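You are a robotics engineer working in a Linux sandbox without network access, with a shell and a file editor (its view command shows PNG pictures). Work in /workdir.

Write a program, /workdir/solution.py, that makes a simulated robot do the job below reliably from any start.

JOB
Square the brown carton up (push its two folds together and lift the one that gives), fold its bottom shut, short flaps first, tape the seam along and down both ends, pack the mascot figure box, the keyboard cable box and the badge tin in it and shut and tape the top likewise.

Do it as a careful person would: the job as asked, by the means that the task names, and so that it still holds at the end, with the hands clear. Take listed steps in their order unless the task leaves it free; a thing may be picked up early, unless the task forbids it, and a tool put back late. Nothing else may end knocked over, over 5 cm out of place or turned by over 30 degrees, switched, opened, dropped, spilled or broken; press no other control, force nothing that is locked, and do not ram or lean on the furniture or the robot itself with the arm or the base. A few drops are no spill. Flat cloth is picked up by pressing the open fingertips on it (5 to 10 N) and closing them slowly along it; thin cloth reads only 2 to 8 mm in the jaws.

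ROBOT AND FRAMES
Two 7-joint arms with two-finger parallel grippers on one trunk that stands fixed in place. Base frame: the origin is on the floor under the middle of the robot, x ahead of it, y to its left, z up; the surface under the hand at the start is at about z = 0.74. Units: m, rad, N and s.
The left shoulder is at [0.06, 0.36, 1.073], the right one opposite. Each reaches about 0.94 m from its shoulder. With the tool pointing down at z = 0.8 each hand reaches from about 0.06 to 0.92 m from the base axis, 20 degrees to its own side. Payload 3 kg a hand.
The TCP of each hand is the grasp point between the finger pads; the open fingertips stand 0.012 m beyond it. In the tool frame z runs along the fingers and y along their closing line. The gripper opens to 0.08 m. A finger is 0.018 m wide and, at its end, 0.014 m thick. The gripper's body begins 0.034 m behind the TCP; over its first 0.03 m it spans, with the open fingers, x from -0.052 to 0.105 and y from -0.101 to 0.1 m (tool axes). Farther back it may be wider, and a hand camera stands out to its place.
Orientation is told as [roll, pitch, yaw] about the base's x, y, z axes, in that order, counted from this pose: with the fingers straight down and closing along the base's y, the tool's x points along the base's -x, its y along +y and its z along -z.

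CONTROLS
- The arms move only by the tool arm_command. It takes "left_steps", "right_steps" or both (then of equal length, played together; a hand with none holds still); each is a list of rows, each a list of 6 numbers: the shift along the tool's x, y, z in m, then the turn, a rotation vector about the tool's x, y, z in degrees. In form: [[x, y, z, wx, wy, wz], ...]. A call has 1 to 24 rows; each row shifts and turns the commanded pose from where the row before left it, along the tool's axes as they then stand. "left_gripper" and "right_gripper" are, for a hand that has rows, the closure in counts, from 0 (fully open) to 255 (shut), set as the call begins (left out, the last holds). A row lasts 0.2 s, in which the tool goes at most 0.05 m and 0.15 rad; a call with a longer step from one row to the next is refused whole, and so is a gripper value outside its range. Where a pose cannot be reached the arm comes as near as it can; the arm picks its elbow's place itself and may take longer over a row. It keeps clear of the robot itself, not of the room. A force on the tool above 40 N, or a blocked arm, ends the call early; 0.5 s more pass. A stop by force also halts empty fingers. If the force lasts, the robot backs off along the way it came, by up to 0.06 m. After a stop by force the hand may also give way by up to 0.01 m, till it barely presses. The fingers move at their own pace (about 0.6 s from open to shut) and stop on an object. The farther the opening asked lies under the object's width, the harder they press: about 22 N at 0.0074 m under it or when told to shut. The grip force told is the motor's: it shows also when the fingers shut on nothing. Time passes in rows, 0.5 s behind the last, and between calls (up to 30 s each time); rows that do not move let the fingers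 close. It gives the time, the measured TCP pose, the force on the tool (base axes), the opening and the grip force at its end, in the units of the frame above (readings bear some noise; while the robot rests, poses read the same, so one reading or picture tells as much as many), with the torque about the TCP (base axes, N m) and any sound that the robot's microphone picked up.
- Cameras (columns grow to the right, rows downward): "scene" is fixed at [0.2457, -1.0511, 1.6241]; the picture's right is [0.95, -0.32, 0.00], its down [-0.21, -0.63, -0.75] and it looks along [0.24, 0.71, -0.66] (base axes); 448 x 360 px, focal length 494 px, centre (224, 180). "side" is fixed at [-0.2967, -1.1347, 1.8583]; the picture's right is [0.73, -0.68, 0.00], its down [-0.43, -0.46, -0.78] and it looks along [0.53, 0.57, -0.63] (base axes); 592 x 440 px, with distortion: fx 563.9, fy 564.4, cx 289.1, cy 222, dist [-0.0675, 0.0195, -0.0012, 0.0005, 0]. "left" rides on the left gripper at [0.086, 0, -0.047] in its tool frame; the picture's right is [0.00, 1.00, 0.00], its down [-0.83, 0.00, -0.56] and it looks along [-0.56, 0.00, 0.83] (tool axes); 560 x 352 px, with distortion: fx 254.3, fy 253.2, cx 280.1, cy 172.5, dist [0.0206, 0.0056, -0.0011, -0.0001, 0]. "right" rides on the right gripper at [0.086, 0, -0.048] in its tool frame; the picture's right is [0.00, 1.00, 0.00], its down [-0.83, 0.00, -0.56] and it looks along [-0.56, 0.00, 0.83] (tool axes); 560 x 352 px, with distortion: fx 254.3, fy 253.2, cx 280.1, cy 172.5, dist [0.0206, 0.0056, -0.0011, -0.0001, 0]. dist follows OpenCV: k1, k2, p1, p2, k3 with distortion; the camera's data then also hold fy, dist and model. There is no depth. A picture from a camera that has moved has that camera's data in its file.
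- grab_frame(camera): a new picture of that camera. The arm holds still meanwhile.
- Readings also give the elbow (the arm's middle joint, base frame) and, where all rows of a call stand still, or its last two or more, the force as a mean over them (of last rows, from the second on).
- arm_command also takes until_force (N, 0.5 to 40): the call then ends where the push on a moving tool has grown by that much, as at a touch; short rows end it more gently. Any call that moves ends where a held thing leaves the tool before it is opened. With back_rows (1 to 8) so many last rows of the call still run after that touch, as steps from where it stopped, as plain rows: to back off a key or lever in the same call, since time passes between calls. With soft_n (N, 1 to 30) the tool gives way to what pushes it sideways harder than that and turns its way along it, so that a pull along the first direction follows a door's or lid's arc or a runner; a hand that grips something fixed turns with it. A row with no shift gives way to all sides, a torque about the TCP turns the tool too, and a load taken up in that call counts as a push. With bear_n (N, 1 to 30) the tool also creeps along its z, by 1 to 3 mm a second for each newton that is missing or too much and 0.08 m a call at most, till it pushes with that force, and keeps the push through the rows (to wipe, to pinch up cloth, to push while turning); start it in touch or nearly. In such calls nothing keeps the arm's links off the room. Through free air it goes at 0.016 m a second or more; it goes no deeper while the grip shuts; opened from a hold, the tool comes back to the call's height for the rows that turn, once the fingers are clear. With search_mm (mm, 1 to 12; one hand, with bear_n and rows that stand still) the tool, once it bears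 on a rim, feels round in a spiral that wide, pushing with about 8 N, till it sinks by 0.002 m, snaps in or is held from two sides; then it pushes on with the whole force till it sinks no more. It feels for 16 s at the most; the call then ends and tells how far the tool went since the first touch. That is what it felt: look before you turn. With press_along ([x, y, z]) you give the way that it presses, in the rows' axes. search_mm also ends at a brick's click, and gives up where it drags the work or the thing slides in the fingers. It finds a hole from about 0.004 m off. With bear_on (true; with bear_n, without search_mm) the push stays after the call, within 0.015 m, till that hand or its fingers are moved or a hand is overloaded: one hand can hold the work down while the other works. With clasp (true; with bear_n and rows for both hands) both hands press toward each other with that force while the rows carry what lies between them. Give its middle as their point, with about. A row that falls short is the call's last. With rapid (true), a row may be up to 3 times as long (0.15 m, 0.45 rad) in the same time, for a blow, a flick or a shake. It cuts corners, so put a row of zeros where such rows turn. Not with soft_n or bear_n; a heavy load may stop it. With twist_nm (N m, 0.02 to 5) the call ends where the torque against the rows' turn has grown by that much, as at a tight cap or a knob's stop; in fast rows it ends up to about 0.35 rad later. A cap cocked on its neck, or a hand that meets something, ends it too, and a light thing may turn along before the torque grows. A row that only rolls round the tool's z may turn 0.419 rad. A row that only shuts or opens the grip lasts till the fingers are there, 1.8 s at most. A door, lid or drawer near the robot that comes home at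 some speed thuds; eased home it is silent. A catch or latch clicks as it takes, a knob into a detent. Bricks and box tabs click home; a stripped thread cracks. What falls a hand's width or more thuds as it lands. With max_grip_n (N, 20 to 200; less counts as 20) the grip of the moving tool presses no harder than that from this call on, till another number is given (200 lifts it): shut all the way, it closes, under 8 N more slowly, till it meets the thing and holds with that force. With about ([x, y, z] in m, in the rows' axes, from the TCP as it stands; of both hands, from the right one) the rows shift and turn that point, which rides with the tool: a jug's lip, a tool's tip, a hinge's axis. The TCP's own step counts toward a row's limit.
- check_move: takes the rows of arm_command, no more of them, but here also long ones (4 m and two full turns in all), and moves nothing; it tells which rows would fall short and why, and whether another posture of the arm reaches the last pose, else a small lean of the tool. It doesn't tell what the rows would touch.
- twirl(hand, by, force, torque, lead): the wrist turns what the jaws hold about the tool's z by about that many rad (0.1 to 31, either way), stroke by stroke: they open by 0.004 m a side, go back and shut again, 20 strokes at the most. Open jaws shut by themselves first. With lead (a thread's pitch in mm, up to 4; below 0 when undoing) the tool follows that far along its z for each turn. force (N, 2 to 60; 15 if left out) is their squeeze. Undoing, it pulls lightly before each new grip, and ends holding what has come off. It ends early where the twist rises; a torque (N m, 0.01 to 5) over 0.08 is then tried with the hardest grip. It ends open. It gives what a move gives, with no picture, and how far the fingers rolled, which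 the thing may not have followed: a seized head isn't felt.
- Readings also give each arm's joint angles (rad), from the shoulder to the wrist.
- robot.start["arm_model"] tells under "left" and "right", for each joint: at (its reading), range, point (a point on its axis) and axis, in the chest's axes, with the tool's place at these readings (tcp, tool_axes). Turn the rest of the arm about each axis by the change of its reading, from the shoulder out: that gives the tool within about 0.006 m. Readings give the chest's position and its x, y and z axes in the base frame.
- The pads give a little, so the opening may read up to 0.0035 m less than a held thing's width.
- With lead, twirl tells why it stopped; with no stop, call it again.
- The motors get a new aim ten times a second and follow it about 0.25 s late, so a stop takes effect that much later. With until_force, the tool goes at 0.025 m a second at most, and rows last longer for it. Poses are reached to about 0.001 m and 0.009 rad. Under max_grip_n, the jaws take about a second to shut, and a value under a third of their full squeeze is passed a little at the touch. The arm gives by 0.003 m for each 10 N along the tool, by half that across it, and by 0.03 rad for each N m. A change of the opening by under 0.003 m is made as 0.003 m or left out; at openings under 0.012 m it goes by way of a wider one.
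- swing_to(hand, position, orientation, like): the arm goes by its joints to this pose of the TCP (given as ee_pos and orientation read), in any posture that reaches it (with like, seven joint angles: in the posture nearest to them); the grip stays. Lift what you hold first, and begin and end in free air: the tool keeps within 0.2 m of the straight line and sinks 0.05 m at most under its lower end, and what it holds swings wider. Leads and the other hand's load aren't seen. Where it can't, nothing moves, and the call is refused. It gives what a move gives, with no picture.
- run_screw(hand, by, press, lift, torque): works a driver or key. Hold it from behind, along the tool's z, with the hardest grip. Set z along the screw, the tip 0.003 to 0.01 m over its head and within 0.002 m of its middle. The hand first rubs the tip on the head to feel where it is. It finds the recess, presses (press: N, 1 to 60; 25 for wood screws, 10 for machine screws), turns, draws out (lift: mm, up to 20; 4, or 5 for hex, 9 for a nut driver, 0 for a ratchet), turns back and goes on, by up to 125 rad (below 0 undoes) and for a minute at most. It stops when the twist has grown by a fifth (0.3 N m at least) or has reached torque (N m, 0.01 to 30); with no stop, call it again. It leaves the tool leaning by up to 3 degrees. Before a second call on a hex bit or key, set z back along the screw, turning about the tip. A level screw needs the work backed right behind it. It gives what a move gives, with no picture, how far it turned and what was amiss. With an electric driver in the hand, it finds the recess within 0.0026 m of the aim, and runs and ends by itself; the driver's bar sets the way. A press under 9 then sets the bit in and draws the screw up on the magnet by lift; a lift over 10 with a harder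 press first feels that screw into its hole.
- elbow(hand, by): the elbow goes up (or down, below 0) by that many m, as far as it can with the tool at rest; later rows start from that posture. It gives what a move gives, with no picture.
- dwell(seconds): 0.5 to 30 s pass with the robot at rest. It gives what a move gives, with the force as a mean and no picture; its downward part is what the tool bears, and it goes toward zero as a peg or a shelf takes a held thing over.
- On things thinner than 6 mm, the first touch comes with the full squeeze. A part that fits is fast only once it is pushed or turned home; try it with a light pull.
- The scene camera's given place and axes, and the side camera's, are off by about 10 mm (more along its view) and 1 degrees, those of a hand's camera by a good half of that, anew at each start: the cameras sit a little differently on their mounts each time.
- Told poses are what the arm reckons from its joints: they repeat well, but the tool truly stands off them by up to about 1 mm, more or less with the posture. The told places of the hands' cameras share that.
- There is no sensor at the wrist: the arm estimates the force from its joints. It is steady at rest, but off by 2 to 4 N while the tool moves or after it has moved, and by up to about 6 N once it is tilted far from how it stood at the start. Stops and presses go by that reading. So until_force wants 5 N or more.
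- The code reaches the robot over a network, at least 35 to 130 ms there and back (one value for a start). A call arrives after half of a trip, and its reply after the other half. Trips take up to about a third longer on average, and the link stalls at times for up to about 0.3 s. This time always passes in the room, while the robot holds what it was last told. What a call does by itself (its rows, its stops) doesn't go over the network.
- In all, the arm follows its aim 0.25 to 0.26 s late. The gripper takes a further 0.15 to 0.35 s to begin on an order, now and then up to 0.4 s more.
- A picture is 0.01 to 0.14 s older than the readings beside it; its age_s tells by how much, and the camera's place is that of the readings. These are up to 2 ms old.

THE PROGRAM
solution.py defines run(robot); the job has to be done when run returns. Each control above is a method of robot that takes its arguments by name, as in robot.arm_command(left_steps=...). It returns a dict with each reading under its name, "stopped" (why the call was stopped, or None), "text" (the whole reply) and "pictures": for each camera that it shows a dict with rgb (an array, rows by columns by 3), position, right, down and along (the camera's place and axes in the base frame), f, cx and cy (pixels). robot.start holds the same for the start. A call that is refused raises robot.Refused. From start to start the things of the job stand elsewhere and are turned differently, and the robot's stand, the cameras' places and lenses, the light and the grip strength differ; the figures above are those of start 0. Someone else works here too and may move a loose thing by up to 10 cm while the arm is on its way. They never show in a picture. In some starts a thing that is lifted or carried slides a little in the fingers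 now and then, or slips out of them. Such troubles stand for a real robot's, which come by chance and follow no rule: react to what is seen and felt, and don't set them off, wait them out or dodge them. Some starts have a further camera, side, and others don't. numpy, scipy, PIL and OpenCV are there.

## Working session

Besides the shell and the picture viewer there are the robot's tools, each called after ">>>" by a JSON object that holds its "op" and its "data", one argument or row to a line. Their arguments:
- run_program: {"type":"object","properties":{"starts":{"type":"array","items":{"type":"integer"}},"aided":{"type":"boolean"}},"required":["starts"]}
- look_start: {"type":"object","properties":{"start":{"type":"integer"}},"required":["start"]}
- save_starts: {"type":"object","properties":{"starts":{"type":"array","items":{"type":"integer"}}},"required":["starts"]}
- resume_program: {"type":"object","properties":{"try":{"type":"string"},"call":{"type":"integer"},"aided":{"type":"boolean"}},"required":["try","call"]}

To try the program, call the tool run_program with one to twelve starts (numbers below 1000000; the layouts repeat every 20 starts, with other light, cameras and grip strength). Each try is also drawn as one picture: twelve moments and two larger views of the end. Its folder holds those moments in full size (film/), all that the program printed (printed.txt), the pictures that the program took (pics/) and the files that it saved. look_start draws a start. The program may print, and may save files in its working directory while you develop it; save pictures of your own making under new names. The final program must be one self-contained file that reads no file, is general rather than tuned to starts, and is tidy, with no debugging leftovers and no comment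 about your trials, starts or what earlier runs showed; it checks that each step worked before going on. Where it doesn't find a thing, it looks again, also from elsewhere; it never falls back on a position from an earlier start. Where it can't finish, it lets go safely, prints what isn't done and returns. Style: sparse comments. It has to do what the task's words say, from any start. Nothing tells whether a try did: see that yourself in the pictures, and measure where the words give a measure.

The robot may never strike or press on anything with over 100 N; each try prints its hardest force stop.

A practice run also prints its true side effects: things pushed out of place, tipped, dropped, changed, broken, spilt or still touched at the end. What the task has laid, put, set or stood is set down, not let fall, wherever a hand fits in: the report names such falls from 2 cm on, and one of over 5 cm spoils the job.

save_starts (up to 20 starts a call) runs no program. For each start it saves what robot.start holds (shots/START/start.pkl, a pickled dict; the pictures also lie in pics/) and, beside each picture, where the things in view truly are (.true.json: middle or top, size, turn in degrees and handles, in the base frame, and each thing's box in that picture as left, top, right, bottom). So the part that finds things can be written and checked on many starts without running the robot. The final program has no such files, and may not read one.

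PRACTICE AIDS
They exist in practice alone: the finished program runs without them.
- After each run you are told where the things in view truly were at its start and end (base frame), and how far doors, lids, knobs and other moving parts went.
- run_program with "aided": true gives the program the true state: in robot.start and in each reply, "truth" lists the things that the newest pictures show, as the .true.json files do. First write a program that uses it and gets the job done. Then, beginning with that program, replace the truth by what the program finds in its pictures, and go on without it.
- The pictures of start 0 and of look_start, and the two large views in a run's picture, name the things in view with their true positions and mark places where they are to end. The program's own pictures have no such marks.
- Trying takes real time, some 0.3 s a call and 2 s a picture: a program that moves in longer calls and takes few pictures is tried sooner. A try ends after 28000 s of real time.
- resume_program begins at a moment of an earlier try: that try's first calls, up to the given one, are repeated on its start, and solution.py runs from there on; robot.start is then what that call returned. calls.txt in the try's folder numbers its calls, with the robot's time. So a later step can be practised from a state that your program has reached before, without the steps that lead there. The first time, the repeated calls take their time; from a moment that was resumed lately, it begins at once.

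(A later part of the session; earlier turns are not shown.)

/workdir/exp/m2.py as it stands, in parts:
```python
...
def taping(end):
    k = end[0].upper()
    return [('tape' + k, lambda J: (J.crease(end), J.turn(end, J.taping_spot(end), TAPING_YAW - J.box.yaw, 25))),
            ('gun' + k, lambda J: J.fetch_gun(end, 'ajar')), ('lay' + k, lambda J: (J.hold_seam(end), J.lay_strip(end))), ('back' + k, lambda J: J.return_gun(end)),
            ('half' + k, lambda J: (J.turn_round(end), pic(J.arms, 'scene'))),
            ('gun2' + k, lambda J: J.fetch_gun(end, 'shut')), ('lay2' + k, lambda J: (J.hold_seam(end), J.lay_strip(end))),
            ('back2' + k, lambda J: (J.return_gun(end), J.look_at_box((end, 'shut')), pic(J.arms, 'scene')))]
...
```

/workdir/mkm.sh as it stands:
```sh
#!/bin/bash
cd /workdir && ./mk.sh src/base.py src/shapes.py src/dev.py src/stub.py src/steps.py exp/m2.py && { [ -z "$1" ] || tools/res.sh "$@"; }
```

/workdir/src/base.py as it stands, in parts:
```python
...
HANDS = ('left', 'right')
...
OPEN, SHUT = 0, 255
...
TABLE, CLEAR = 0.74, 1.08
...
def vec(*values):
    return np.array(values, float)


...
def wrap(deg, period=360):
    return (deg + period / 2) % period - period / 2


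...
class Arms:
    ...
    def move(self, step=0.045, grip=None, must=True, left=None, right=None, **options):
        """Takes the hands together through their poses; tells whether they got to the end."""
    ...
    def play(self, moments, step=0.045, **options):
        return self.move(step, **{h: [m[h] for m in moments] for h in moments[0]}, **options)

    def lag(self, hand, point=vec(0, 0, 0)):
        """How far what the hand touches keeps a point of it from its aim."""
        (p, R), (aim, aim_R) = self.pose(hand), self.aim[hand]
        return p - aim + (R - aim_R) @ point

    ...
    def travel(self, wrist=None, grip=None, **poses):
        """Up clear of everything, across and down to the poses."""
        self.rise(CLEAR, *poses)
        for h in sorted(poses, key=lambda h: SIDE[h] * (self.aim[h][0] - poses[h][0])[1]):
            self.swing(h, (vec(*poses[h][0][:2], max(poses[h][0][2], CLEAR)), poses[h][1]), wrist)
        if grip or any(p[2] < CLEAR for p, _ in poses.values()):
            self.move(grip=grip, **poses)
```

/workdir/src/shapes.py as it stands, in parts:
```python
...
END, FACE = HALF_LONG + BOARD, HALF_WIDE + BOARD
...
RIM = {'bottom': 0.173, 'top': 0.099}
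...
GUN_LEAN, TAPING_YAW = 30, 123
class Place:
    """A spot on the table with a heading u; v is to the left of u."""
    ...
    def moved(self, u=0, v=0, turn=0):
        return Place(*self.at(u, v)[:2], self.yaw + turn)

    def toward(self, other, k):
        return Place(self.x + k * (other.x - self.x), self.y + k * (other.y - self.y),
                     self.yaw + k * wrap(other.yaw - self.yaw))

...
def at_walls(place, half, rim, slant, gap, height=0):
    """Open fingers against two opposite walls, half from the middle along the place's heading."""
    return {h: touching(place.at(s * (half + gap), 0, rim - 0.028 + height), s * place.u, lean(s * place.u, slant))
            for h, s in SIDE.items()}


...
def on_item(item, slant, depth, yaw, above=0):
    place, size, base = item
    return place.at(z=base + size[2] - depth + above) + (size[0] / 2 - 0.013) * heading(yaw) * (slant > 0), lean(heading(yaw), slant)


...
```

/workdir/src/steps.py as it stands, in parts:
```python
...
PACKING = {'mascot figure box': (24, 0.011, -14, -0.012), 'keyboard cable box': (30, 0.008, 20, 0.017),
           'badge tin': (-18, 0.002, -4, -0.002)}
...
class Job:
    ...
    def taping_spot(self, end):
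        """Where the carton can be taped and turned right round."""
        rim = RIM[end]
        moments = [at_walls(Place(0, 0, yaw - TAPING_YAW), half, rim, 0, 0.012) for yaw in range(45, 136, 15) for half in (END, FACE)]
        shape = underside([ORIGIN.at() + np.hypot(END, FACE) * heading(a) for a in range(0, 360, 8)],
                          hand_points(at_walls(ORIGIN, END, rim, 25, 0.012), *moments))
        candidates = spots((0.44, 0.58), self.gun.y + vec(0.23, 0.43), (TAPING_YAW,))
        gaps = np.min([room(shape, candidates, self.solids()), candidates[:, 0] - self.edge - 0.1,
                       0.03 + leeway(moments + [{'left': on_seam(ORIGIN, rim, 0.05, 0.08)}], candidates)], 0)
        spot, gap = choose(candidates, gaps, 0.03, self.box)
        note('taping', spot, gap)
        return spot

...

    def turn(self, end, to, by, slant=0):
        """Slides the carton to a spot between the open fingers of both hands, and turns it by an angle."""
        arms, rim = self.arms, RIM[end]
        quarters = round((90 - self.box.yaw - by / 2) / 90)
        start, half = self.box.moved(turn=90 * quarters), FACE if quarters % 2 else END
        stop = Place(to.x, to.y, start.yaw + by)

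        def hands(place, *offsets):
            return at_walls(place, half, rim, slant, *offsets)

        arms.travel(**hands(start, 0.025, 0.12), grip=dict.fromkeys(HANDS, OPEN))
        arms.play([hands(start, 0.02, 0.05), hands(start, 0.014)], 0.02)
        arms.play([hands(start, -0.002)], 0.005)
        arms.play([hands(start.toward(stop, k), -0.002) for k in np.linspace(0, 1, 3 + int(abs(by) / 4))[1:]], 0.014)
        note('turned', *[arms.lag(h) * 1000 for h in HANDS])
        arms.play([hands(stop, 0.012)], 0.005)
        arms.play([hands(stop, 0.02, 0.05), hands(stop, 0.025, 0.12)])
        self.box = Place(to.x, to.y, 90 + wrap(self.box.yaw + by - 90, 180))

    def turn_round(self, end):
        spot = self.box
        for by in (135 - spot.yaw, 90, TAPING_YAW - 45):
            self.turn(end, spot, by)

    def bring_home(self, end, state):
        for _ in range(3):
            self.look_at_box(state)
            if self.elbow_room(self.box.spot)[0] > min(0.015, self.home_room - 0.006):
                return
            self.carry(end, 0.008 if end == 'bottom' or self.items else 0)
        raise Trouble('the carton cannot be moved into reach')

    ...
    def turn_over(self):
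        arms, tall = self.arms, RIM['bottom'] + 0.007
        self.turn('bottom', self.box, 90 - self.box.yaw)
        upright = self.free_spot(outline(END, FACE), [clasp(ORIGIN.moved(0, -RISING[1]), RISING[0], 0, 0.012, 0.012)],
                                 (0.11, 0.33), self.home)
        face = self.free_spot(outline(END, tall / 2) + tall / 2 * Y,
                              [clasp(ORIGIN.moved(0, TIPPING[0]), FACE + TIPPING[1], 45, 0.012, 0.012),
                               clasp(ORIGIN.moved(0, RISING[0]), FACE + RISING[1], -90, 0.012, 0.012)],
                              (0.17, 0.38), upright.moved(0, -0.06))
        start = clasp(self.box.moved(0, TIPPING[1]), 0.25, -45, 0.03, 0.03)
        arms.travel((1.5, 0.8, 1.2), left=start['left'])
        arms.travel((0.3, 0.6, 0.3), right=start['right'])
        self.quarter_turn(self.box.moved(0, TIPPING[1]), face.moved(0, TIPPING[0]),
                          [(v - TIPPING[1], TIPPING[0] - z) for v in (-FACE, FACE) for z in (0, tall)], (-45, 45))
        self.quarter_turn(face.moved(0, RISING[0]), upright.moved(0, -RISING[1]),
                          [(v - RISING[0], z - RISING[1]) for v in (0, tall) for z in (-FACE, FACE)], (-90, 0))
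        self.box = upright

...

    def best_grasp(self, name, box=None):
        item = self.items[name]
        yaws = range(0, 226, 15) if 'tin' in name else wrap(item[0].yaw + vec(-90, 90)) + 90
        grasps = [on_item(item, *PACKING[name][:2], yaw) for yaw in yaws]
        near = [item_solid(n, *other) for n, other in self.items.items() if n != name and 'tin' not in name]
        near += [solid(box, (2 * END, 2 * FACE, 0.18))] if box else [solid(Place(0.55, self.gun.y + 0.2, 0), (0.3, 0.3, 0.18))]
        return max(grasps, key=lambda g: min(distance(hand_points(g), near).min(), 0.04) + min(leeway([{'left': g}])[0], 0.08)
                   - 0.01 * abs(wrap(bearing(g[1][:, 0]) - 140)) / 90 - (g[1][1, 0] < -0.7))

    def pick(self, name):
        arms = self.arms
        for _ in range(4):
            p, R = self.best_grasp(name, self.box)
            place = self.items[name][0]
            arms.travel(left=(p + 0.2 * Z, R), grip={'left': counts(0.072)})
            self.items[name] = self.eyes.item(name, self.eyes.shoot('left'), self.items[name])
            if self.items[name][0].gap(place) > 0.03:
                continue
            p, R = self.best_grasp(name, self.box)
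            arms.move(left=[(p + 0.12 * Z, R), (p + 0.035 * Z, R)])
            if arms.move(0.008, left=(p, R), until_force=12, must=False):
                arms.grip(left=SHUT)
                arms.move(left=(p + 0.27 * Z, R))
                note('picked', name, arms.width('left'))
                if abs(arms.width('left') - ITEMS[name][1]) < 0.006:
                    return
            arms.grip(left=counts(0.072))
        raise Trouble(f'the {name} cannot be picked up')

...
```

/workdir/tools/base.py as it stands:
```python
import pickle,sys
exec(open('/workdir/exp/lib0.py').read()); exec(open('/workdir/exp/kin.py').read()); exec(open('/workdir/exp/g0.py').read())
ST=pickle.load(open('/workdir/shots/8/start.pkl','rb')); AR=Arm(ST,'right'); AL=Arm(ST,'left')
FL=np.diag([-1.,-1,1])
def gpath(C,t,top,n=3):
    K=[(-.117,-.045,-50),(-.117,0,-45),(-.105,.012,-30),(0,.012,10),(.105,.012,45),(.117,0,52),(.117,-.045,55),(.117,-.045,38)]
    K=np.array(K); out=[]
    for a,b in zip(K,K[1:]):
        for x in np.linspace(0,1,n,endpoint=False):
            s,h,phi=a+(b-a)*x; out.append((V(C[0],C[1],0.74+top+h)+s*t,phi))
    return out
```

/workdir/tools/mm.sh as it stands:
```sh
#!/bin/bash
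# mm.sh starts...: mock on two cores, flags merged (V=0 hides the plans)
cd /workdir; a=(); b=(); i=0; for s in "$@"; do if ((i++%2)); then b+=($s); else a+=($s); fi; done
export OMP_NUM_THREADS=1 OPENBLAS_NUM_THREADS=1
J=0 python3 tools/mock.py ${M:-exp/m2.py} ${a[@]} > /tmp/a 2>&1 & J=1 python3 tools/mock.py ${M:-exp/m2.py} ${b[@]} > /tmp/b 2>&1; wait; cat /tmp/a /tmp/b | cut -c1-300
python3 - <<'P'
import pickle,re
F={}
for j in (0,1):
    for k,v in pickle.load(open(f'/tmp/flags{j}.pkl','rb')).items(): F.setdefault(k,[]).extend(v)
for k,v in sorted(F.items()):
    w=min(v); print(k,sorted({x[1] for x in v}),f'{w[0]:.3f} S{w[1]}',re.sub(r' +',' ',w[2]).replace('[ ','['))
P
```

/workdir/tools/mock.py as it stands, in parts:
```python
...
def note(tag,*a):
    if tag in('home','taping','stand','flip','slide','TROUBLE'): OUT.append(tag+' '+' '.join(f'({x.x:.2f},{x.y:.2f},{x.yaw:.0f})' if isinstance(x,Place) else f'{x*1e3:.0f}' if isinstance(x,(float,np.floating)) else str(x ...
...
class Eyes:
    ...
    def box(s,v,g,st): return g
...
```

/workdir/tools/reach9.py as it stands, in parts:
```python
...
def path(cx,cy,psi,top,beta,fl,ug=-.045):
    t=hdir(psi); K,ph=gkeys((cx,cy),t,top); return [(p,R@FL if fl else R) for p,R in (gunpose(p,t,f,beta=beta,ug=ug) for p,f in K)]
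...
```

View /workdir/v/a.png

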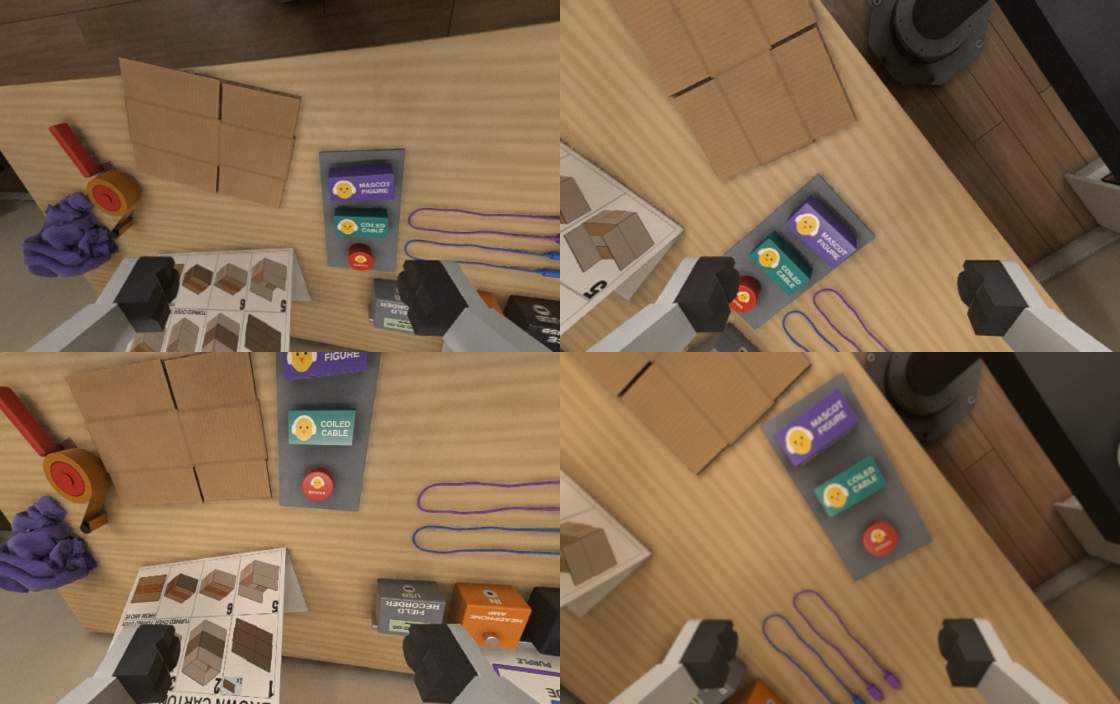

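```bash
cd /workdir && cat > tools/ed.py <<'E'
class Ed:
    def __init__(s,f): s.f=f; s.s=open(f).read()
    def rep(s,a,b):
        assert a in s.s,a
        s.s=s.s.replace(a,b); return s
    def block(s,a,b,new):
        i=s.s.index(a); j=s.s.index(b,i+1) if b else len(s.s); s.s=s.s[:i]+new+s.s[j:]; return s
    def __enter__(s): return s
    def __exit__(s,t,*a):
        if t is None: open(s.f,'w').write(s.s)
E
python3 - <<'E'
import sys; sys.path.insert(0,'tools'); from ed import Ed
with Ed('src/steps.py') as e:
    e.block("    def best_grasp(","    def pick(",'''    def best_grasp(self, name):
        item = self.items[name]
        return on_item(item, *PACKING[name][:2], 130 if 'tin' in name else 55 + wrap(item[0].yaw - 55, 180))

''')
    e.rep("self.best_grasp(name, self.box)","self.best_grasp(name)")
    e.block("    def turn(self","    def bring_home(",'''    def turn(self, end, *stops, slant=0):
        """Slides the carton between the open fingers of both hands; each stop is a spot and an angle to turn by."""
        arms, rim, last = self.arms, RIM[end], None

        def hands(*offsets, place=None):
            return at_walls(place or start, half, rim, slant, *offsets)

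        for to, by in stops:
            quarters = round((80 - self.box.yaw - by / 2) / 90)
            start, half = self.box.moved(turn=90 * quarters), FACE if quarters % 2 else END
            stop = Place(to.x, to.y, start.yaw + by)
            if last:
                arms.play([at_walls(last.toward(start, k), END, rim, slant, 0.02, 0.06) for k in np.linspace(0, 1, 7)])
            else:
                arms.travel(**hands(0.04, 0.1), grip=dict.fromkeys(HANDS, OPEN))
            arms.play([hands(0.02, 0.05), hands(0.014)], 0.02)
            arms.play([hands(-0.002)], 0.005)
            arms.play([hands(-0.002, place=start.toward(stop, k)) for k in np.linspace(0, 1, 3 + int(abs(by) / 4))[1:]], 0.014)
            note('turned', *[arms.lag(h) * 1000 for h in HANDS])
            arms.play([hands(0.012, place=stop)], 0.005)
            arms.play([hands(0.02, 0.06, place=stop)])
            self.box, last = Place(to.x, to.y, 90 + wrap(self.box.yaw + by - 90, 180)), stop

''')
    e.rep("for yaw in range(45, 136, 15) for half","for yaw in range(TAPING_YAW - 90, TAPING_YAW + 1, 15) for half")
    e.rep("self.turn('bottom', self.box, 90 - self.box.yaw)","self.turn('bottom', (self.box, 90 - self.box.yaw))")
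with Ed('exp/m2.py') as e:
    e.rep("J.turn_round(end)","J.turn(end, (J.box, -90), (J.box, TAPING_YAW - J.box.yaw - 90))")
    e.rep("J.turn(end, J.taping_spot(end), TAPING_YAW - J.box.yaw, 25)","J.turn(end, (J.taping_spot(end), TAPING_YAW - J.box.yaw), slant=25)")
E
V=0 tools/mm.sh $(seq 0 19)
```

```text
crease:268 l q3 [10] -9.000 S10 [-0.93 0.27 1.33 2.42 1.78 0.81 -0.08]->[-1.48 0.29 1.92 2.41 1.67 0.74 0.13] [0.52 0.05 1.08]
crease:268 swing l [10] -0.004 S10 dev0.05 sink0.05 gap0.17 [-1.48 0.29 1.92 2.41 1.67 0.74 0.12]->[0.57 0.17 0.04 1.9 0.4 0.88 -1.17]
fold_long_flaps:251 arms [10] -0.002 S10 [-0.56 0.75 1.05 2.25 1.86 0.57 -0.47] [0.58 0.22 0.01 2.47 -0.01 0.45 0.58]
fold_long_flaps:253 arms [0, 1, 2, 3, 4, 5, 6, 7, 8, 9, 10, 11, 12, 13, 14, 15, 16, 17, 18, 19] -0.008 S0 [1.17 0.37 -0.45 2.15 2.29 0.92 -0.04] [0.26 -0.57 -0.15 2.53 -0.09 1.18 0.14]
look_at_box:70 swing l [18] -0.087 S18 dev0.15 sink0.13 gap0.28 [-1.36 0.46 2.18 2.38 -0.45 0.85 0.11]->[0.72 -0.22 -0. 2.21 -0. 1.17 -0.3 ]
look_at_box:70<bring_home:222 arms [0] -0.001 S0 [1.12 0.39 -0.06 1.51 0.02 1.24 -0.5 ] [-0.36 -0.36 -0.02 2.43 -0.01 1.07 -0.72]
look_at_box:70<bring_home:222 swing l [0, 1, 2, 3, 4, 5, 6, 8, 10, 11, 12, 13, 14, 15, 16, 17, 18, 19] -0.142 S16 dev0.21 sink0.19 gap0.10 [-1.23 0.83 1.57 2.43 0.7 1.31 -0.56]->[0.8 -0.4 -0.01 2.38 -0. 1.18 -0.22]
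look_at_flat:58<make_room:119 r q4 [15] 0.103 S15 [0.33 0.02 -0.26 2.99 0.03 0.14 -1.53]->[0.32 -0.4 -0.33 2.99 -0.24 0.54 -1.35] [0.37 -0.34 0.9 ]
pack:441 l q4 [1] -9.000 S1 [0.31 1.05 -0.18 0.49 0.02 1.77 -0.73]->[0.81 0.5 -0.09 1.61 0.32 1.24 0.6 ] [0.51 -0.11 0.97]
pack:441 l q6 [2] -9.000 S2 [1.83 -0.74 -1.02 2.44 2.62 -0.92 -3.49]->[3.63 -1.34 -1.84 0.63 2.31 -1.55 -2.06] [0.46 -0.15 0.97]
pick:421<pack:438 l q4 [1, 2] -9.000 S1 [0.33 1.07 -0.12 0.43 -0.06 1.93 -0.55]->[0.31 1.18 -0.16 0.43 -0.04 1.8 -0.65] [0.8 0.2 0.97]
pick:421<pack:438 swing l [1, 13] -8.820 S1 dev9.00 sink0.00 gap0.09 [0.75 0.37 -0.05 1.51 0.22 1.5 0.67]->[0.75 0.37 -0.05 1.51 0.22 1.5 0.67]
pick:426<pack:438 l q4 [1, 2] -9.000 S1 [0.34 1.07 -0.18 0.73 -0.03 1.6 -0.64]->[0.31 1.39 -0.18 0.45 0. 1.56 -0.62] [0.8 0.2 0.81]
pick:427<pack:438 l q4 [1] -9.000 S1 [0.34 1.24 -0.19 0.75 0. 1.42 -0.62]->[0.28 1.59 -0.18 0.17 0.01 1.64 -0.61] [0.8 0.2 0.77]
pick:428<pack:438 l q4 [1] -9.000 S1 [0.31 1.43 -0.18 0.47 0. 1.51 -0.61]->[0.28 1.59 -0.18 0.17 0.01 1.64 -0.61] [0.8 0.2 0.77]
pick:429<pack:438 l q4 [1] -9.000 S1 [0.32 1.34 -0.19 0.52 0. 1.54 -0.62]->[0.3 1.23 -0.21 0.19 0.01 1.98 -0.68] [0.8 0.2 1.04]
pick:429<pack:438 l q6 [2] -0.343 S2 [2.23 -0.75 -1.68 2.74 1.84 -0.37 -3.06]->[1.86 -0.86 -1.04 2.46 2.57 -0.92 -3.57] [0.32 0.18 1.05]
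slide:141<make_room:133 r q4 [15] 0.103 S15 [0.3 -0.41 -0.4 2.9 -0.3 0.64 -1.57]->[0.19 0.22 0.02 2.92 0.52 -0.01 -1.89] [0.37 -0.34 0.77]
turn:211 swing l [18] -0.099 S18 dev0.15 sink0.14 gap0.28 [-1.36 0.46 2.18 2.38 -0.45 0.85 0.11]->[0.78 -0.22 -0.01 2.3 -0. 1.07 -0.22]
turn:213 arms [0, 3, 6, 7, 9, 12, 14, 15, 17] -0.014 S15 [0.48 0.51 0.48 1.9 -0.32 0.81 0.13] [0.2 0.09 -0.04 2.47 0.01 0.58 -1.99]
turn:214 arms [0, 3, 6, 7, 9, 14, 15, 17] -0.018 S15 [0.33 0.86 0.67 1.41 -0.57 1.06 -1.47] [0.19 -0.19 0.09 2.82 0.04 0.51 -0.33]
turn:217 r q1 [13] -9.000 S13 [2.31 -0.15 -1.92 2.7 -0.37 0.41 0.14]->[1.68 -0.19 -1.29 2.71 -0.37 0.51 0.14] [0.42 -0.18 0.88]
turn_over:403 swing r [14] -0.000 S14 dev0.06 sink0.05 gap0.26 [0.46 -0.21 -0.27 2.28 -0.06 1.07 -1.35]->[-0.91 -0.03 0.6 2.34 1.1 1.74 0.73]
```

```bash
cd /workdir && python3 - <<'E'
import sys; sys.path.insert(0,'tools'); from ed import Ed
with Ed('src/steps.py') as e:
    e.block("    def best_grasp(","    def pick(",'''    def best_grasp(self, name):
        item = self.items[name]
        yaw = np.interp(item[0].x, (0.55, 0.7), (130, 10)) if 'tin' in name else 55 + wrap(item[0].yaw - 55, 180)
        return on_item(item, *PACKING[name][:2], yaw)

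''')
    e.rep("*stops, slant=0)","*stops, slant=8)").rep("half, rim, 0, 0.012) for yaw","half, rim, 8, 0.012) for yaw")
    e.rep("arms.travel(left=(p + 0.2 * Z, R), grip","above = vec(np.clip(p[0], 0.42, 0.72), p[1], TABLE + 0.27), R\n            arms.travel(left=above, grip")
    e.rep("arms.move(left=[(p + 0.12 * Z, R), (p + 0.035 * Z, R)])","arms.move(left=[(p + 0.07 * Z, R), (p + 0.035 * Z, R)])")
    e.rep("arms.move(left=(p + 0.27 * Z, R))","arms.move(left=[(p + 0.06 * Z, R), above])")
E
V=0 tools/mm.sh 1 2 13 15 0 16 | grep -v "look_at_box:70<bring_home:222 swing"; ./mkm.sh
```

```text
fold_long_flaps:253 arms [0, 1, 2, 13, 15, 16] -0.008 S0 [1.17 0.37 -0.45 2.15 2.29 0.92 -0.04] [0.26 -0.57 -0.15 2.53 -0.09 1.18 0.14]
look_at_box:70<bring_home:222 arms [0] -0.001 S0 [1.12 0.39 -0.06 1.51 0.02 1.24 -0.5 ] [-0.36 -0.36 -0.02 2.43 -0.01 1.07 -0.72]
look_at_box:70<fetch_gun:314 l q4 [0] 0.078 S0 [0.35 1. 0.66 1.08 -0.43 1.24 -1.66]->[0.47 0.96 0.67 0.68 -0.4 1.63 -1.69] [0.61 -0.16 1.08]
look_at_box:70<fetch_gun:314 r q1 [16] 0.050 S16 [2.79 0.33 -2. 2.72 0.6 0.5 -0.31]->[2.69 0.91 -2.17 2.51 0.81 1.22 -0.51] [0.38 -0.1 1.08]
look_at_box:70<fetch_gun:314 swing r [2, 15, 16] -0.179 S2 dev0.25 sink0.22 gap0.04 [2.62 1.09 -2.26 2.63 0.86 1.34 -0.72]->[0.28 -0.63 0.02 2.56 0.01 1.23 -0.72]
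look_at_flat:58<make_room:119 r q4 [15] 0.103 S15 [0.33 0.02 -0.26 2.99 0.03 0.14 -1.53]->[0.32 -0.4 -0.33 2.99 -0.24 0.54 -1.35] [0.37 -0.34 0.9 ]
pick:423<pack:440 swing l [13] -0.007 S13 dev0.19 sink0.00 gap0.07 [-1.5 -0.61 2.04 1.51 0.69 1.65 0.46]->[0.2 0.12 0.06 1.86 0.12 1.67 -2.9 ]
slide:141<make_room:133 r q4 [15] 0.103 S15 [0.3 -0.41 -0.4 2.9 -0.3 0.64 -1.57]->[0.19 0.22 0.02 2.92 0.52 -0.01 -1.89] [0.37 -0.34 0.77]
turn:209 r q4 [2] 0.095 S2 [0.82 -0.27 -0.37 3.01 -0.31 0.26 0.18]->[1.25 0.35 -0.99 2.34 0.65 0.76 -2.37] [0.54 -0.23 0.88]
turn:217 r q4 [2, 15] -9.000 S15 [1.52 -0.06 -1.2 2.88 -0.14 0.15 -0.12]->[1.22 -0.24 -1. 2.88 -0.54 0.3 0.15] [0.41 -0.23 0.88]
```

```bash
cd /workdir && python3 - <<'E'
import sys; sys.path.insert(0,'tools'); from ed import Ed
with Ed('src/steps.py') as e:
    e.block("    def turn(self","    def bring_home(",'''    def turn(self, end, *stops, slant=0):
        """Slides the carton between the open fingers of both hands; each stop is a spot and an angle to turn by."""
        arms, stop = self.arms, None

        def hands(place, half, *offsets):
            return at_walls(place, half, RIM[end], max(slant, (place.yaw - 55) / 6), *offsets)

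        for to, by in stops:
            quarters = round((80 - self.box.yaw - by / 2) / 90)
            start, half = self.box.moved(turn=90 * quarters), FACE if quarters % 2 else END
            if stop:
                arms.play([hands(stop.toward(start, k), END, 0.01, 0.05) for k in np.linspace(0, 1, 7)])
            else:
                arms.travel(**hands(start, END, 0.04, 0.1), grip=dict.fromkeys(HANDS, OPEN))
            stop = Place(to.x, to.y, start.yaw + by)
            arms.play([hands(start, half, 0.018, 0.05), hands(start, half, 0.014)], 0.02)
            arms.play([hands(start, half, -0.002)], 0.005)
            arms.play([hands(start.toward(stop, k), half, -0.002) for k in np.linspace(0, 1, 3 + int(abs(by) / 4))[1:]], 0.014)
            note('turned', *[arms.lag(h) * 1000 for h in HANDS])
            arms.play([hands(stop, half, 0.008)], 0.005)
            arms.play([hands(stop, half, 0.01, 0.05)])
            self.box = Place(to.x, to.y, 90 + wrap(self.box.yaw + by - 90, 180))

''')
    e.rep("half, rim, 8, 0.012) for yaw","half, rim, 0, 0.012) for yaw")
E
V=0 tools/mm.sh 2 13 15 0 16 7| grep -v "look_at_box:70<bring_home:222 swing"; ./mkm.sh
```

```text
fold_long_flaps:253 arms [0, 2, 7, 13, 15, 16] -0.008 S0 [1.17 0.37 -0.45 2.15 2.29 0.92 -0.04] [0.26 -0.57 -0.15 2.53 -0.09 1.18 0.14]
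look_at_box:70<bring_home:222 arms [0] -0.001 S0 [1.12 0.39 -0.06 1.51 0.02 1.24 -0.5 ] [-0.36 -0.36 -0.02 2.43 -0.01 1.07 -0.72]
look_at_box:70<fetch_gun:314 swing r [15, 16] -0.159 S15 dev0.23 sink0.20 gap0.05 [2.58 0.88 -2.35 2.59 0.6 1.32 -0.74]->[0.07 -0.64 0.03 2.57 0.01 1.23 -0.92]
look_at_flat:58<make_room:119 r q4 [15] 0.103 S15 [0.33 0.02 -0.26 2.99 0.03 0.14 -1.53]->[0.32 -0.4 -0.33 2.99 -0.24 0.54 -1.35] [0.37 -0.34 0.9 ]
pick:423<pack:440 swing l [13] -0.007 S13 dev0.19 sink0.00 gap0.07 [-1.5 -0.61 2.04 1.51 0.69 1.65 0.46]->[0.2 0.12 0.06 1.86 0.12 1.67 -2.9 ]
slide:141<make_room:133 r q4 [15] 0.103 S15 [0.3 -0.41 -0.4 2.9 -0.3 0.64 -1.57]->[0.19 0.22 0.02 2.92 0.52 -0.01 -1.89] [0.37 -0.34 0.77]
```

```bash
cd /workdir && sed -i 's/0.03 + leeway(moments + \[{/0.015 + leeway(moments + [{/' src/steps.py && ./mkm.sh
```

```text
(no output)
```

>>> {"op": "run_program", "data": {
  "starts": [0,1,2,7,15],
  "aided": true
}}

```text
start 0: the program ran to its end; ended at 879 s after 550 calls; force stops 0; side effects: none; picture: runs/071_start0/film.png
truly, at the start (base frame, m): brown carton middle [0.515, -0.175, 0.742], turned -90.0 degrees; mascot figure box middle [0.445, 0.007, 0.767], turned 174.0 degrees; brown carton inside top [0.47, -0.175, 0.818], turned -90.0 degrees; keyboard cable box middle [0.461, 0.1, 0.762], turned 170.0 degrees; badge tin middle [0.477, 0.194, 0.761], turned 170.0 degrees; prize board middle [0.461, 0.1, 0.743], turned 170.0 degrees; brown carton back top flap middle [0.604, -0.325, 0.751], turned to 0.0 degrees (shut 90.0, open 0.0); brown carton back wall middle [0.515, -0.325, 0.751], turned to 178.0 degrees (shut 90.0, open 0.0); brown carton right wall middle [0.515, -0.355, 0.744], turned to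 2.0 degrees (shut 90.0, open 0.0); brown carton front top flap middle [0.604, -0.175, 0.742], turned to 0.0 degrees (shut 90.0, open 0.0); brown carton left top flap middle [0.6, -0.145, 0.748], turned to 0.0 degrees (shut 90.0, open 0.0); purple lead middle [0.655, 0.295, 0.743]; brown carton left wall middle [0.515, -0.145, 0.748], turned to 2.0 degrees (shut 90.0, open 0.0); brown carton back bottom flap middle [0.426, -0.325, 0.751], turned to 0.0 degrees (shut 90.0, open 0.0); brown carton right bottom flap middle [0.43, -0.355, 0.744], turned to -0.0 degrees (shut 90.0, open 0.0); red tape gun middle [0.535, -0.525, 0.769], turned 10.0 degrees
truly, at the end (base frame, m): brown carton middle [0.565, -0.189, 0.792], turned -57.0 degrees; mascot figure box middle [0.502, -0.203, 0.767], turned -147.0 degrees; brown carton inside top [0.5, -0.231, 0.748], turned -57.0 degrees; keyboard cable box middle [0.543, -0.254, 0.763], turned -147.0 degrees; badge tin middle [0.536, -0.214, 0.8], turned 73.0 degrees; brown carton left top flap middle [0.463, -0.173, 0.839], turned to 89.8 degrees (shut 90.0, open 0.0); brown carton back top flap middle [0.468, -0.252, 0.843], turned to 90.1 degrees (shut 90.0, open 0.0); brown carton right top flap middle [0.538, -0.288, 0.839], turned to 89.8 degrees (shut 90.0, open 0.0); brown carton front top flap middle [0.533, -0.21, 0.843], turned to 90.0 degrees (shut 90.0, open 0.0); brown carton left wall middle [0.442, -0.141, 0.792], turned to 89.8 degrees (shut 90.0, open 0.0); brown carton back wall middle [0.436, -0.273, 0.792], turned to 90.2 degrees (shut 90.0, open 0.0); brown carton right wall middle [0.558, -0.321, 0.792], turned to 89.8 degrees (shut 90.0, open 0.0); brown carton left bottom flap middle [0.463, -0.173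, 0.745], turned to 89.7 degrees (shut 90.0, open 0.0); brown carton right bottom flap middle [0.538, -0.288, 0.745], turned to 89.7 degrees (shut 90.0, open 0.0); red tape gun middle [0.538, -0.523, 0.769], turned 9.0 degrees; brown carton back bottom flap middle [0.468, -0.252, 0.742], turned to 90.0 degrees (shut 90.0, open 0.0)
truly, parts that move: brown carton back top flap turns from 90 (shut) to 0 (open) degrees: 0 at the start, -0.6 to 90.3 on the way, 90.1 at the end; brown carton back wall turns from 90 (shut) to 0 (open) degrees: 178 at the start, 45 to 178 on the way, 90.2 at the end; brown carton right wall turns from 90 (shut) to 0 (open) degrees: 2 at the start, 2 to 135 on the way, 89.8 at the end; brown carton front top flap turns from 90 (shut) to 0 (open) degrees: 0 at the start, -2 to 90.3 on the way, 90 at the end; brown carton left top flap turns from 90 (shut) to 0 (open) degrees: 0 at the start, -2.7 to 118.5 on the way, 89.8 at the end; brown carton left wall turns from 90 (shut) to 0 (open) degrees: 2 at the start, 2 to 135 on the way, 89.8 at the end; brown carton back bottom flap turns from 90 (shut) to 0 (open) degrees: 0 at the start, 0 to 90.3 on the way, 90 at the end; brown carton right bottom flap turns from 90 (shut) to 0 (open) degrees: -0 at the start, -0 to 121.9 on the way, 89.7 at the end

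start 1: the program ran to its end; ended at 727 s after 450 calls; force stops 1, the hardest at 63 N; side effects: prize carton front top is still touched; picture: runs/071_start1/film.png
truly, at the start (base frame, m): brown carton middle [0.544, -0.041, 0.742], turned -106.0 degrees; mascot figure box middle [0.609, 0.194, 0.767], turned 95.0 degrees; brown carton inside top [0.501, -0.029, 0.818], turned -106.0 degrees; keyboard cable box middle [0.704, 0.196, 0.762], turned 91.0 degrees; badge tin middle [0.799, 0.198, 0.761], turned 91.0 degrees; brown carton back wall middle [0.503, -0.185, 0.751], turned to 178.0 degrees (shut 90.0, open 0.0); brown carton right wall middle [0.494, -0.214, 0.744], turned to 2.0 degrees (shut 90.0, open 0.0); brown carton back top flap middle [0.588, -0.21, 0.751], turned to 0.0 degrees (shut 90.0, open 0.0); brown carton back bottom flap middle [0.417, -0.161, 0.751], turned to 0.0 degrees (shut 90.0, open 0.0); brown carton right top flap middle [0.576, -0.238, 0.744], turned to -0.0 degrees (shut 90.0, open 0.0); brown carton right bottom flap middle [0.413, -0.191, 0.744], turned to -0.0 degrees (shut 90.0, open 0.0); brown carton left wall middle [0.552, -0.012, 0.748], turned to 2.0 degrees (shut 90.0, open 0.0); brown carton front top flap middle [0.629, -0.066, 0.742], turned to 0.0 degrees (shut 90.0, open 0.0); brown carton front bottom flap middle [0.458, -0.017, 0.742], turned to 0.0 degrees (shut 90.0, open 0.0); brown carton left top flap middle [0.634, -0.036, 0.748], turned to 0.0 degrees (shut 90.0, open 0.0); brown carton left bottom flap middle [0.47, 0.011, 0.748], turned to 0.0 degrees (shut 90.0, open 0.0)
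truly, at the end (base frame, m): brown carton middle [0.489, 0.013, 0.792], turned 34.0 degrees; brown carton front top flap middle [0.511, -0.018, 0.843], turned to 90.3 degrees (shut 90.0, open 0.0); brown carton back wall middle [0.576, -0.114, 0.792], turned to 90.1 degrees (shut 90.0, open 0.0); brown carton right top flap middle [0.589, -0.012, 0.839], turned to 90.0 degrees (shut 90.0, open 0.0); brown carton left top flap middle [0.476, -0.089, 0.839], turned to 90.0 degrees (shut 90.0, open 0.0); brown carton back top flap middle [0.554, -0.082, 0.843], turned to 90.2 degrees (shut 90.0, open 0.0); brown carton right wall middle [0.621, 0.01, 0.792], turned to 89.9 degrees (shut 90.0, open 0.0); brown carton left wall middle [0.444, -0.111, 0.792], turned to 89.9 degrees (shut 90.0, open 0.0); brown carton back bottom flap middle [0.554, -0.082, 0.742], turned to 90.0 degrees (shut 90.0, open 0.0); red tape gun middle [0.618, -0.408, 0.769], turned 8.0 degrees; prize board middle [0.704, 0.196, 0.743], turned 91.0 degrees; carton leaflet middle [0.936, -0.147, 0.873], turned -80.0 degrees
truly, parts that move: brown carton back wall turns from 90 (shut) to 0 (open) degrees: 178 at the start, 45 to 178 on the way, 90.1 at the end; brown carton right wall turns from 90 (shut) to 0 (open) degrees: 2 at the start, 2 to 135 on the way, 89.9 at the end; brown carton back top flap turns from 90 (shut) to 0 (open) degrees: 0 at the start, -0.8 to 90.3 on the way, 90.2 at the end; brown carton back bottom flap turns from 90 (shut) to 0 (open) degrees: 0 at the start, 0 to 90.3 on the way, 90 at the end; brown carton right top flap turns from 90 (shut) to 0 (open) degrees: -0 at the start, -1.4 to 121.1 on the way, 90 at the end; brown carton right bottom flap turns from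 90 (shut) to 0 (open) degrees: -0 at the start, -0 to 121.9 on the way, 89.7 at the end; brown carton left wall turns from 90 (shut) to 0 (open) degrees: 2 at the start, 2 to 135 on the way, 89.9 at the end; brown carton front top flap turns from 90 (shut) to 0 (open) degrees: 0 at the start, -2.1 to 90.3 on the way, 90.3 at the end
TROUBLE stopped in row 5 (left hand): the force on the tool passed its limit at 63 N (the readings are from after the stop); the commanded pose is now the measured one

start 2: the program ran to its end; ended at 730 s after 458 calls; force stops 1, the hardest at 43 N; side effects: prize carton front top is still touched; picture: runs/071_start2/film.png
truly, at the start (base frame, m): mascot figure box middle [0.322, 0.142, 0.767], turned 88.0 degrees; brown carton inside top [0.37, -0.075, 0.818], turned -90.0 degrees; keyboard cable box middle [0.416, 0.132, 0.762], turned 84.0 degrees; badge tin middle [0.51, 0.122, 0.761], turned 84.0 degrees; purple lead middle [0.555, 0.395, 0.743]; blue lead middle [0.634, 0.395, 0.743]; brown carton back top flap middle [0.504, -0.225, 0.751], turned to 0.0 degrees (shut 90.0, open 0.0); field recorder middle [0.78, 0.285, 0.77], turned -90.0 degrees; carton leaflet middle [0.787, -0.148, 0.873], turned -80.0 degrees; prize board middle [0.416, 0.132, 0.743], turned 84.0 degrees; brown carton back wall middle [0.415, -0.225, 0.751], turned to 178.0 degrees (shut 90.0, open 0.0); brown carton front top flap middle [0.504, -0.075, 0.742], turned to 0.0 degrees (shut 90.0, open 0.0); brown carton right wall middle [0.415, -0.255, 0.744], turned to 2.0 degrees (shut 90.0, open 0.0); headphone amp middle [0.78, 0.415, 0.777], turned -90.0 degrees; brown carton left top flap middle [0.5, -0.045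, 0.748], turned to 0.0 degrees (shut 90.0, open 0.0); red tape gun middle [0.434, -0.409, 0.769], turned 17.0 degrees
truly, at the end (base frame, m): brown carton middle [0.418, -0.032, 0.792], turned 33.0 degrees; brown carton front top flap middle [0.438, -0.064, 0.843], turned to 90.3 degrees (shut 90.0, open 0.0); brown carton back wall middle [0.501, -0.161, 0.792], turned to 90.1 degrees (shut 90.0, open 0.0); brown carton back top flap middle [0.48, -0.129, 0.843], turned to 90.2 degrees (shut 90.0, open 0.0); brown carton right top flap middle [0.517, -0.06, 0.839], turned to 90.0 degrees (shut 90.0, open 0.0); brown carton left top flap middle [0.402, -0.134, 0.839], turned to 90.0 degrees (shut 90.0, open 0.0); brown carton back bottom flap middle [0.48, -0.129, 0.742], turned to 90.0 degrees (shut 90.0, open 0.0); brown carton right wall middle [0.549, -0.039, 0.792], turned to 89.9 degrees (shut 90.0, open 0.0); brown carton left wall middle [0.37, -0.155, 0.792], turned to 89.9 degrees (shut 90.0, open 0.0); prize board middle [0.416, 0.132, 0.743], turned 84.0 degrees; red tape gun middle [0.443, -0.422, 0.769], turned 16.0 degrees; carton leaflet middle [0.787, -0.148, 0.873], turned -80.0 degrees; purple t-shirt middle [0.663, -0.611, 0.784], its own corners (two of the hem, then the upper outer ends) [[0.655, -0.518, 0.743], [0.681, -0.622, 0.742], [0.534, -0.531, 0.752], [0.722, -0.543, 0.741]], the middle of its top edge [0.631, -0.722, 0.745], 12% lying open
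truly, parts that move: brown carton back top flap turns from 90 (shut) to 0 (open) degrees: 0 at the start, -0.3 to 90.3 on the way, 90.2 at the end; brown carton back wall turns from 90 (shut) to 0 (open) degrees: 178 at the start, 45 to 178 on the way, 90.1 at the end; brown carton front top flap turns from 90 (shut) to 0 (open) degrees: 0 at the start, -2 to 90.3 on the way, 90.3 at the end; brown carton right wall turns from 90 (shut) to 0 (open) degrees: 2 at the start, 2 to 135 on the way, 89.9 at the end; brown carton left top flap turns from 90 (shut) to 0 (open) degrees: 0 at the start, -2.7 to 122 on the way, 90 at the end; brown carton left wall turns from 90 (shut) to 0 (open) degrees: 2 at the start, 2 to 135 on the way, 89.9 at the end; brown carton right bottom flap turns from 90 (shut) to 0 (open) degrees: -0 at the start, -0 to 122.8 on the way, 89.7 at the end; brown carton back bottom flap turns from 90 (shut) to 0 (open) degrees: 0 at the start, 0 to 90.3 on the way, 90 at the end
TROUBLE stopped in row 5 (left hand): the force on the tool passed its limit at 43 N (the readings are from after the stop); the commanded pose is now the measured one

start 7: the program ran to its end; ended at 792 s after 499 calls; force stops 1, the hardest at 51 N; side effects: prize carton front top is still touched; picture: runs/071_start7/film.png
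truly, at the start (base frame, m): brown carton middle [0.511, -0.201, 0.742], turned -78.0 degrees; mascot figure box middle [0.583, 0.029, 0.767], turned -90.0 degrees; brown carton inside top [0.467, -0.21, 0.818], turned -78.0 degrees; keyboard cable box middle [0.488, 0.036, 0.762], turned -94.0 degrees; badge tin middle [0.394, 0.043, 0.761], turned -94.0 degrees; brown carton back wall middle [0.543, -0.347, 0.751], turned to 178.0 degrees (shut 90.0, open 0.0); brown carton back bottom flap middle [0.456, -0.366, 0.751], turned to 0.0 degrees (shut 90.0, open 0.0); brown carton right bottom flap middle [0.467, -0.395, 0.744], turned to -0.0 degrees (shut 90.0, open 0.0); red tape gun middle [0.525, -0.541, 0.769], turned 18.0 degrees; brown carton back top flap middle [0.63, -0.328, 0.751], turned to 0.0 degrees (shut 90.0, open 0.0); brown carton right top flap middle [0.633, -0.358, 0.744], turned to -0.0 degrees (shut 90.0, open 0.0); purple lead middle [0.605, 0.245, 0.743]; blue lead middle [0.684, 0.245, 0.743]; brown carton front bottom flap middle [0.424, -0.22, 0.742], turned to 0.1 degrees (shut 90.0, open 0.0); prize board middle [0.488, 0.036, 0.743], turned -94.0 degrees; brown carton left bottom flap middle [0.421, -0.19, 0.748], turned to 0.0 degrees (shut 90.0, open 0.0)
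truly, at the end (base frame, m): brown carton middle [0.441, -0.138, 0.792], turned 35.0 degrees; brown carton front top flap middle [0.463, -0.169, 0.843], turned to 90.3 degrees (shut 90.0, open 0.0); brown carton back wall middle [0.53, -0.264, 0.792], turned to 90.1 degrees (shut 90.0, open 0.0); brown carton right top flap middle [0.542, -0.162, 0.839], turned to 90.0 degrees (shut 90.0, open 0.0); brown carton back top flap middle [0.508, -0.233, 0.843], turned to 90.2 degrees (shut 90.0, open 0.0); brown carton left top flap middle [0.429, -0.241, 0.839], turned to 90.0 degrees (shut 90.0, open 0.0); brown carton back bottom flap middle [0.508, -0.233, 0.742], turned to 90.0 degrees (shut 90.0, open 0.0); brown carton right wall middle [0.573, -0.14, 0.792], turned to 89.9 degrees (shut 90.0, open 0.0); brown carton left wall middle [0.398, -0.263, 0.792], turned to 89.9 degrees (shut 90.0, open 0.0); prize board middle [0.488, 0.036, 0.743], turned -94.0 degrees; red tape gun middle [0.538, -0.544, 0.769], turned 14.0 degrees; carton leaflet middle [0.86, -0.29, 0.873], turned -95.0 degrees; purple lead middle [0.605, 0.245, 0.743]
truly, parts that move: brown carton back wall turns from 90 (shut) to 0 (open) degrees: 178 at the start, 45 to 178 on the way, 90.1 at the end; brown carton back bottom flap turns from 90 (shut) to 0 (open) degrees: 0 at the start, 0 to 90.3 on the way, 90 at the end; brown carton right bottom flap turns from 90 (shut) to 0 (open) degrees: -0 at the start, -0 to 124.5 on the way, 89.7 at the end; brown carton back top flap turns from 90 (shut) to 0 (open) degrees: 0 at the start, -0.6 to 90.3 on the way, 90.2 at the end; brown carton right top flap turns from 90 (shut) to 0 (open) degrees: -0 at the start, -1.5 to 112.1 on the way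, 90 at the end; brown carton front bottom flap turns from 90 (shut) to 0 (open) degrees: 0.1 at the start, -2.2 to 90.3 on the way, 90 at the end; brown carton left bottom flap turns from 90 (shut) to 0 (open) degrees: 0 at the start, 0 to 122.2 on the way, 89.7 at the end; brown carton left wall turns from 90 (shut) to 0 (open) degrees: 2 at the start, 2 to 135 on the way, 89.9 at the end
TROUBLE stopped in row 5 (left hand): the force on the tool passed its limit at 51 N (the readings are from after the stop); the commanded pose is now the measured one

start 15: the program ran to its end; ended at 781 s after 492 calls; force stops 1, the hardest at 45 N; side effects: prize carton front top is still touched; picture: runs/071_start15/film.png
truly, at the start (base frame, m): brown carton middle [0.398, -0.161, 0.742], turned -6.0 degrees; mascot figure box middle [0.406, 0.229, 0.767], turned 11.0 degrees; brown carton inside top [0.393, -0.206, 0.818], turned -6.0 degrees; keyboard cable box middle [0.419, 0.135, 0.762], turned 7.0 degrees; badge tin middle [0.431, 0.04, 0.761], turned 7.0 degrees; red tape gun middle [0.43, -0.49, 0.769], turned -1.0 degrees; field recorder middle [0.78, 0.185, 0.77], turned -90.0 degrees; blue lead middle [0.634, 0.295, 0.743]; brown carton back bottom flap middle [0.538, -0.266, 0.751], turned to 0.0 degrees (shut 90.0, open 0.0); purple lead middle [0.555, 0.295, 0.743]; headphone amp middle [0.78, 0.315, 0.777], turned -90.0 degrees; prize board middle [0.419, 0.135, 0.743], turned 7.0 degrees; brown carton front bottom flap middle [0.389, -0.25, 0.742], turned to 0.0 degrees (shut 90.0, open 0.0); carton leaflet middle [0.776, -0.274, 0.873], turned -106.0 degrees; brown carton back wall middle [0.547, -0.178, 0.751], turned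 to 178.0 degrees (shut 90.0, open 0.0); brown carton left bottom flap middle [0.359, -0.243, 0.748], turned to 0.0 degrees (shut 90.0, open 0.0)
truly, at the end (base frame, m): brown carton middle [0.433, -0.084, 0.792], turned 34.0 degrees; brown carton front top flap middle [0.454, -0.116, 0.843], turned to 89.8 degrees (shut 90.0, open 0.0); brown carton back wall middle [0.519, -0.212, 0.792], turned to 90.1 degrees (shut 90.0, open 0.0); brown carton back top flap middle [0.498, -0.18, 0.843], turned to 89.8 degrees (shut 90.0, open 0.0); brown carton left top flap middle [0.419, -0.186, 0.839], turned to 89.7 degrees (shut 90.0, open 0.0); brown carton right top flap middle [0.533, -0.109, 0.839], turned to 89.7 degrees (shut 90.0, open 0.0); brown carton back bottom flap middle [0.498, -0.18, 0.742], turned to 90.0 degrees (shut 90.0, open 0.0); brown carton left wall middle [0.388, -0.208, 0.792], turned to 89.9 degrees (shut 90.0, open 0.0); brown carton right wall middle [0.565, -0.088, 0.792], turned to 89.9 degrees (shut 90.0, open 0.0); carton leaflet middle [0.781, -0.274, 0.873], turned -105.0 degrees; prize board middle [0.419, 0.135, 0.743], turned 8.0 degrees; red tape gun middle [0.432, -0.513, 0.769], turned -1.0 degrees; purple lead middle [0.555, 0.295, 0.743]; blue lead middle [0.634, 0.295, 0.743]; field recorder middle [0.78, 0.185, 0.77], turned -90.0 degrees
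truly, parts that move: brown carton back bottom flap turns from 90 (shut) to 0 (open) degrees: 0 at the start, 0 to 90.3 on the way, 90 at the end; brown carton front bottom flap turns from 90 (shut) to 0 (open) degrees: 0 at the start, -2.1 to 90.3 on the way, 90 at the end; brown carton back wall turns from 90 (shut) to 0 (open) degrees: 178 at the start, 45 to 178 on the way, 90.1 at the end; brown carton left bottom flap turns from 90 (shut) to 0 (open) degrees: 0 at the start, 0 to 120.2 on the way, 89.7 at the end; brown carton back top flap turns from 90 (shut) to 0 (open) degrees: 0 at the start, -0.6 to 90.3 on the way, 89.8 at the end; brown carton front top flap turns from 90 (shut) to 0 (open) degrees: 0 at the start, -2 to 90.3 on the way, 89.8 at the end; brown carton left top flap turns from 90 (shut) to 0 (open) degrees: 0 at the start, -2.3 to 116.4 on the way, 89.7 at the end; brown carton right bottom flap turns from 90 (shut) to 0 (open) degrees: -0 at the start, -0.1 to 120.2 on the way, 89.7 at the end
TROUBLE stopped in row 5 (left hand): the force on the tool passed its limit at 45 N (the readings are from after the stop); the commanded pose is now the measured one
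```

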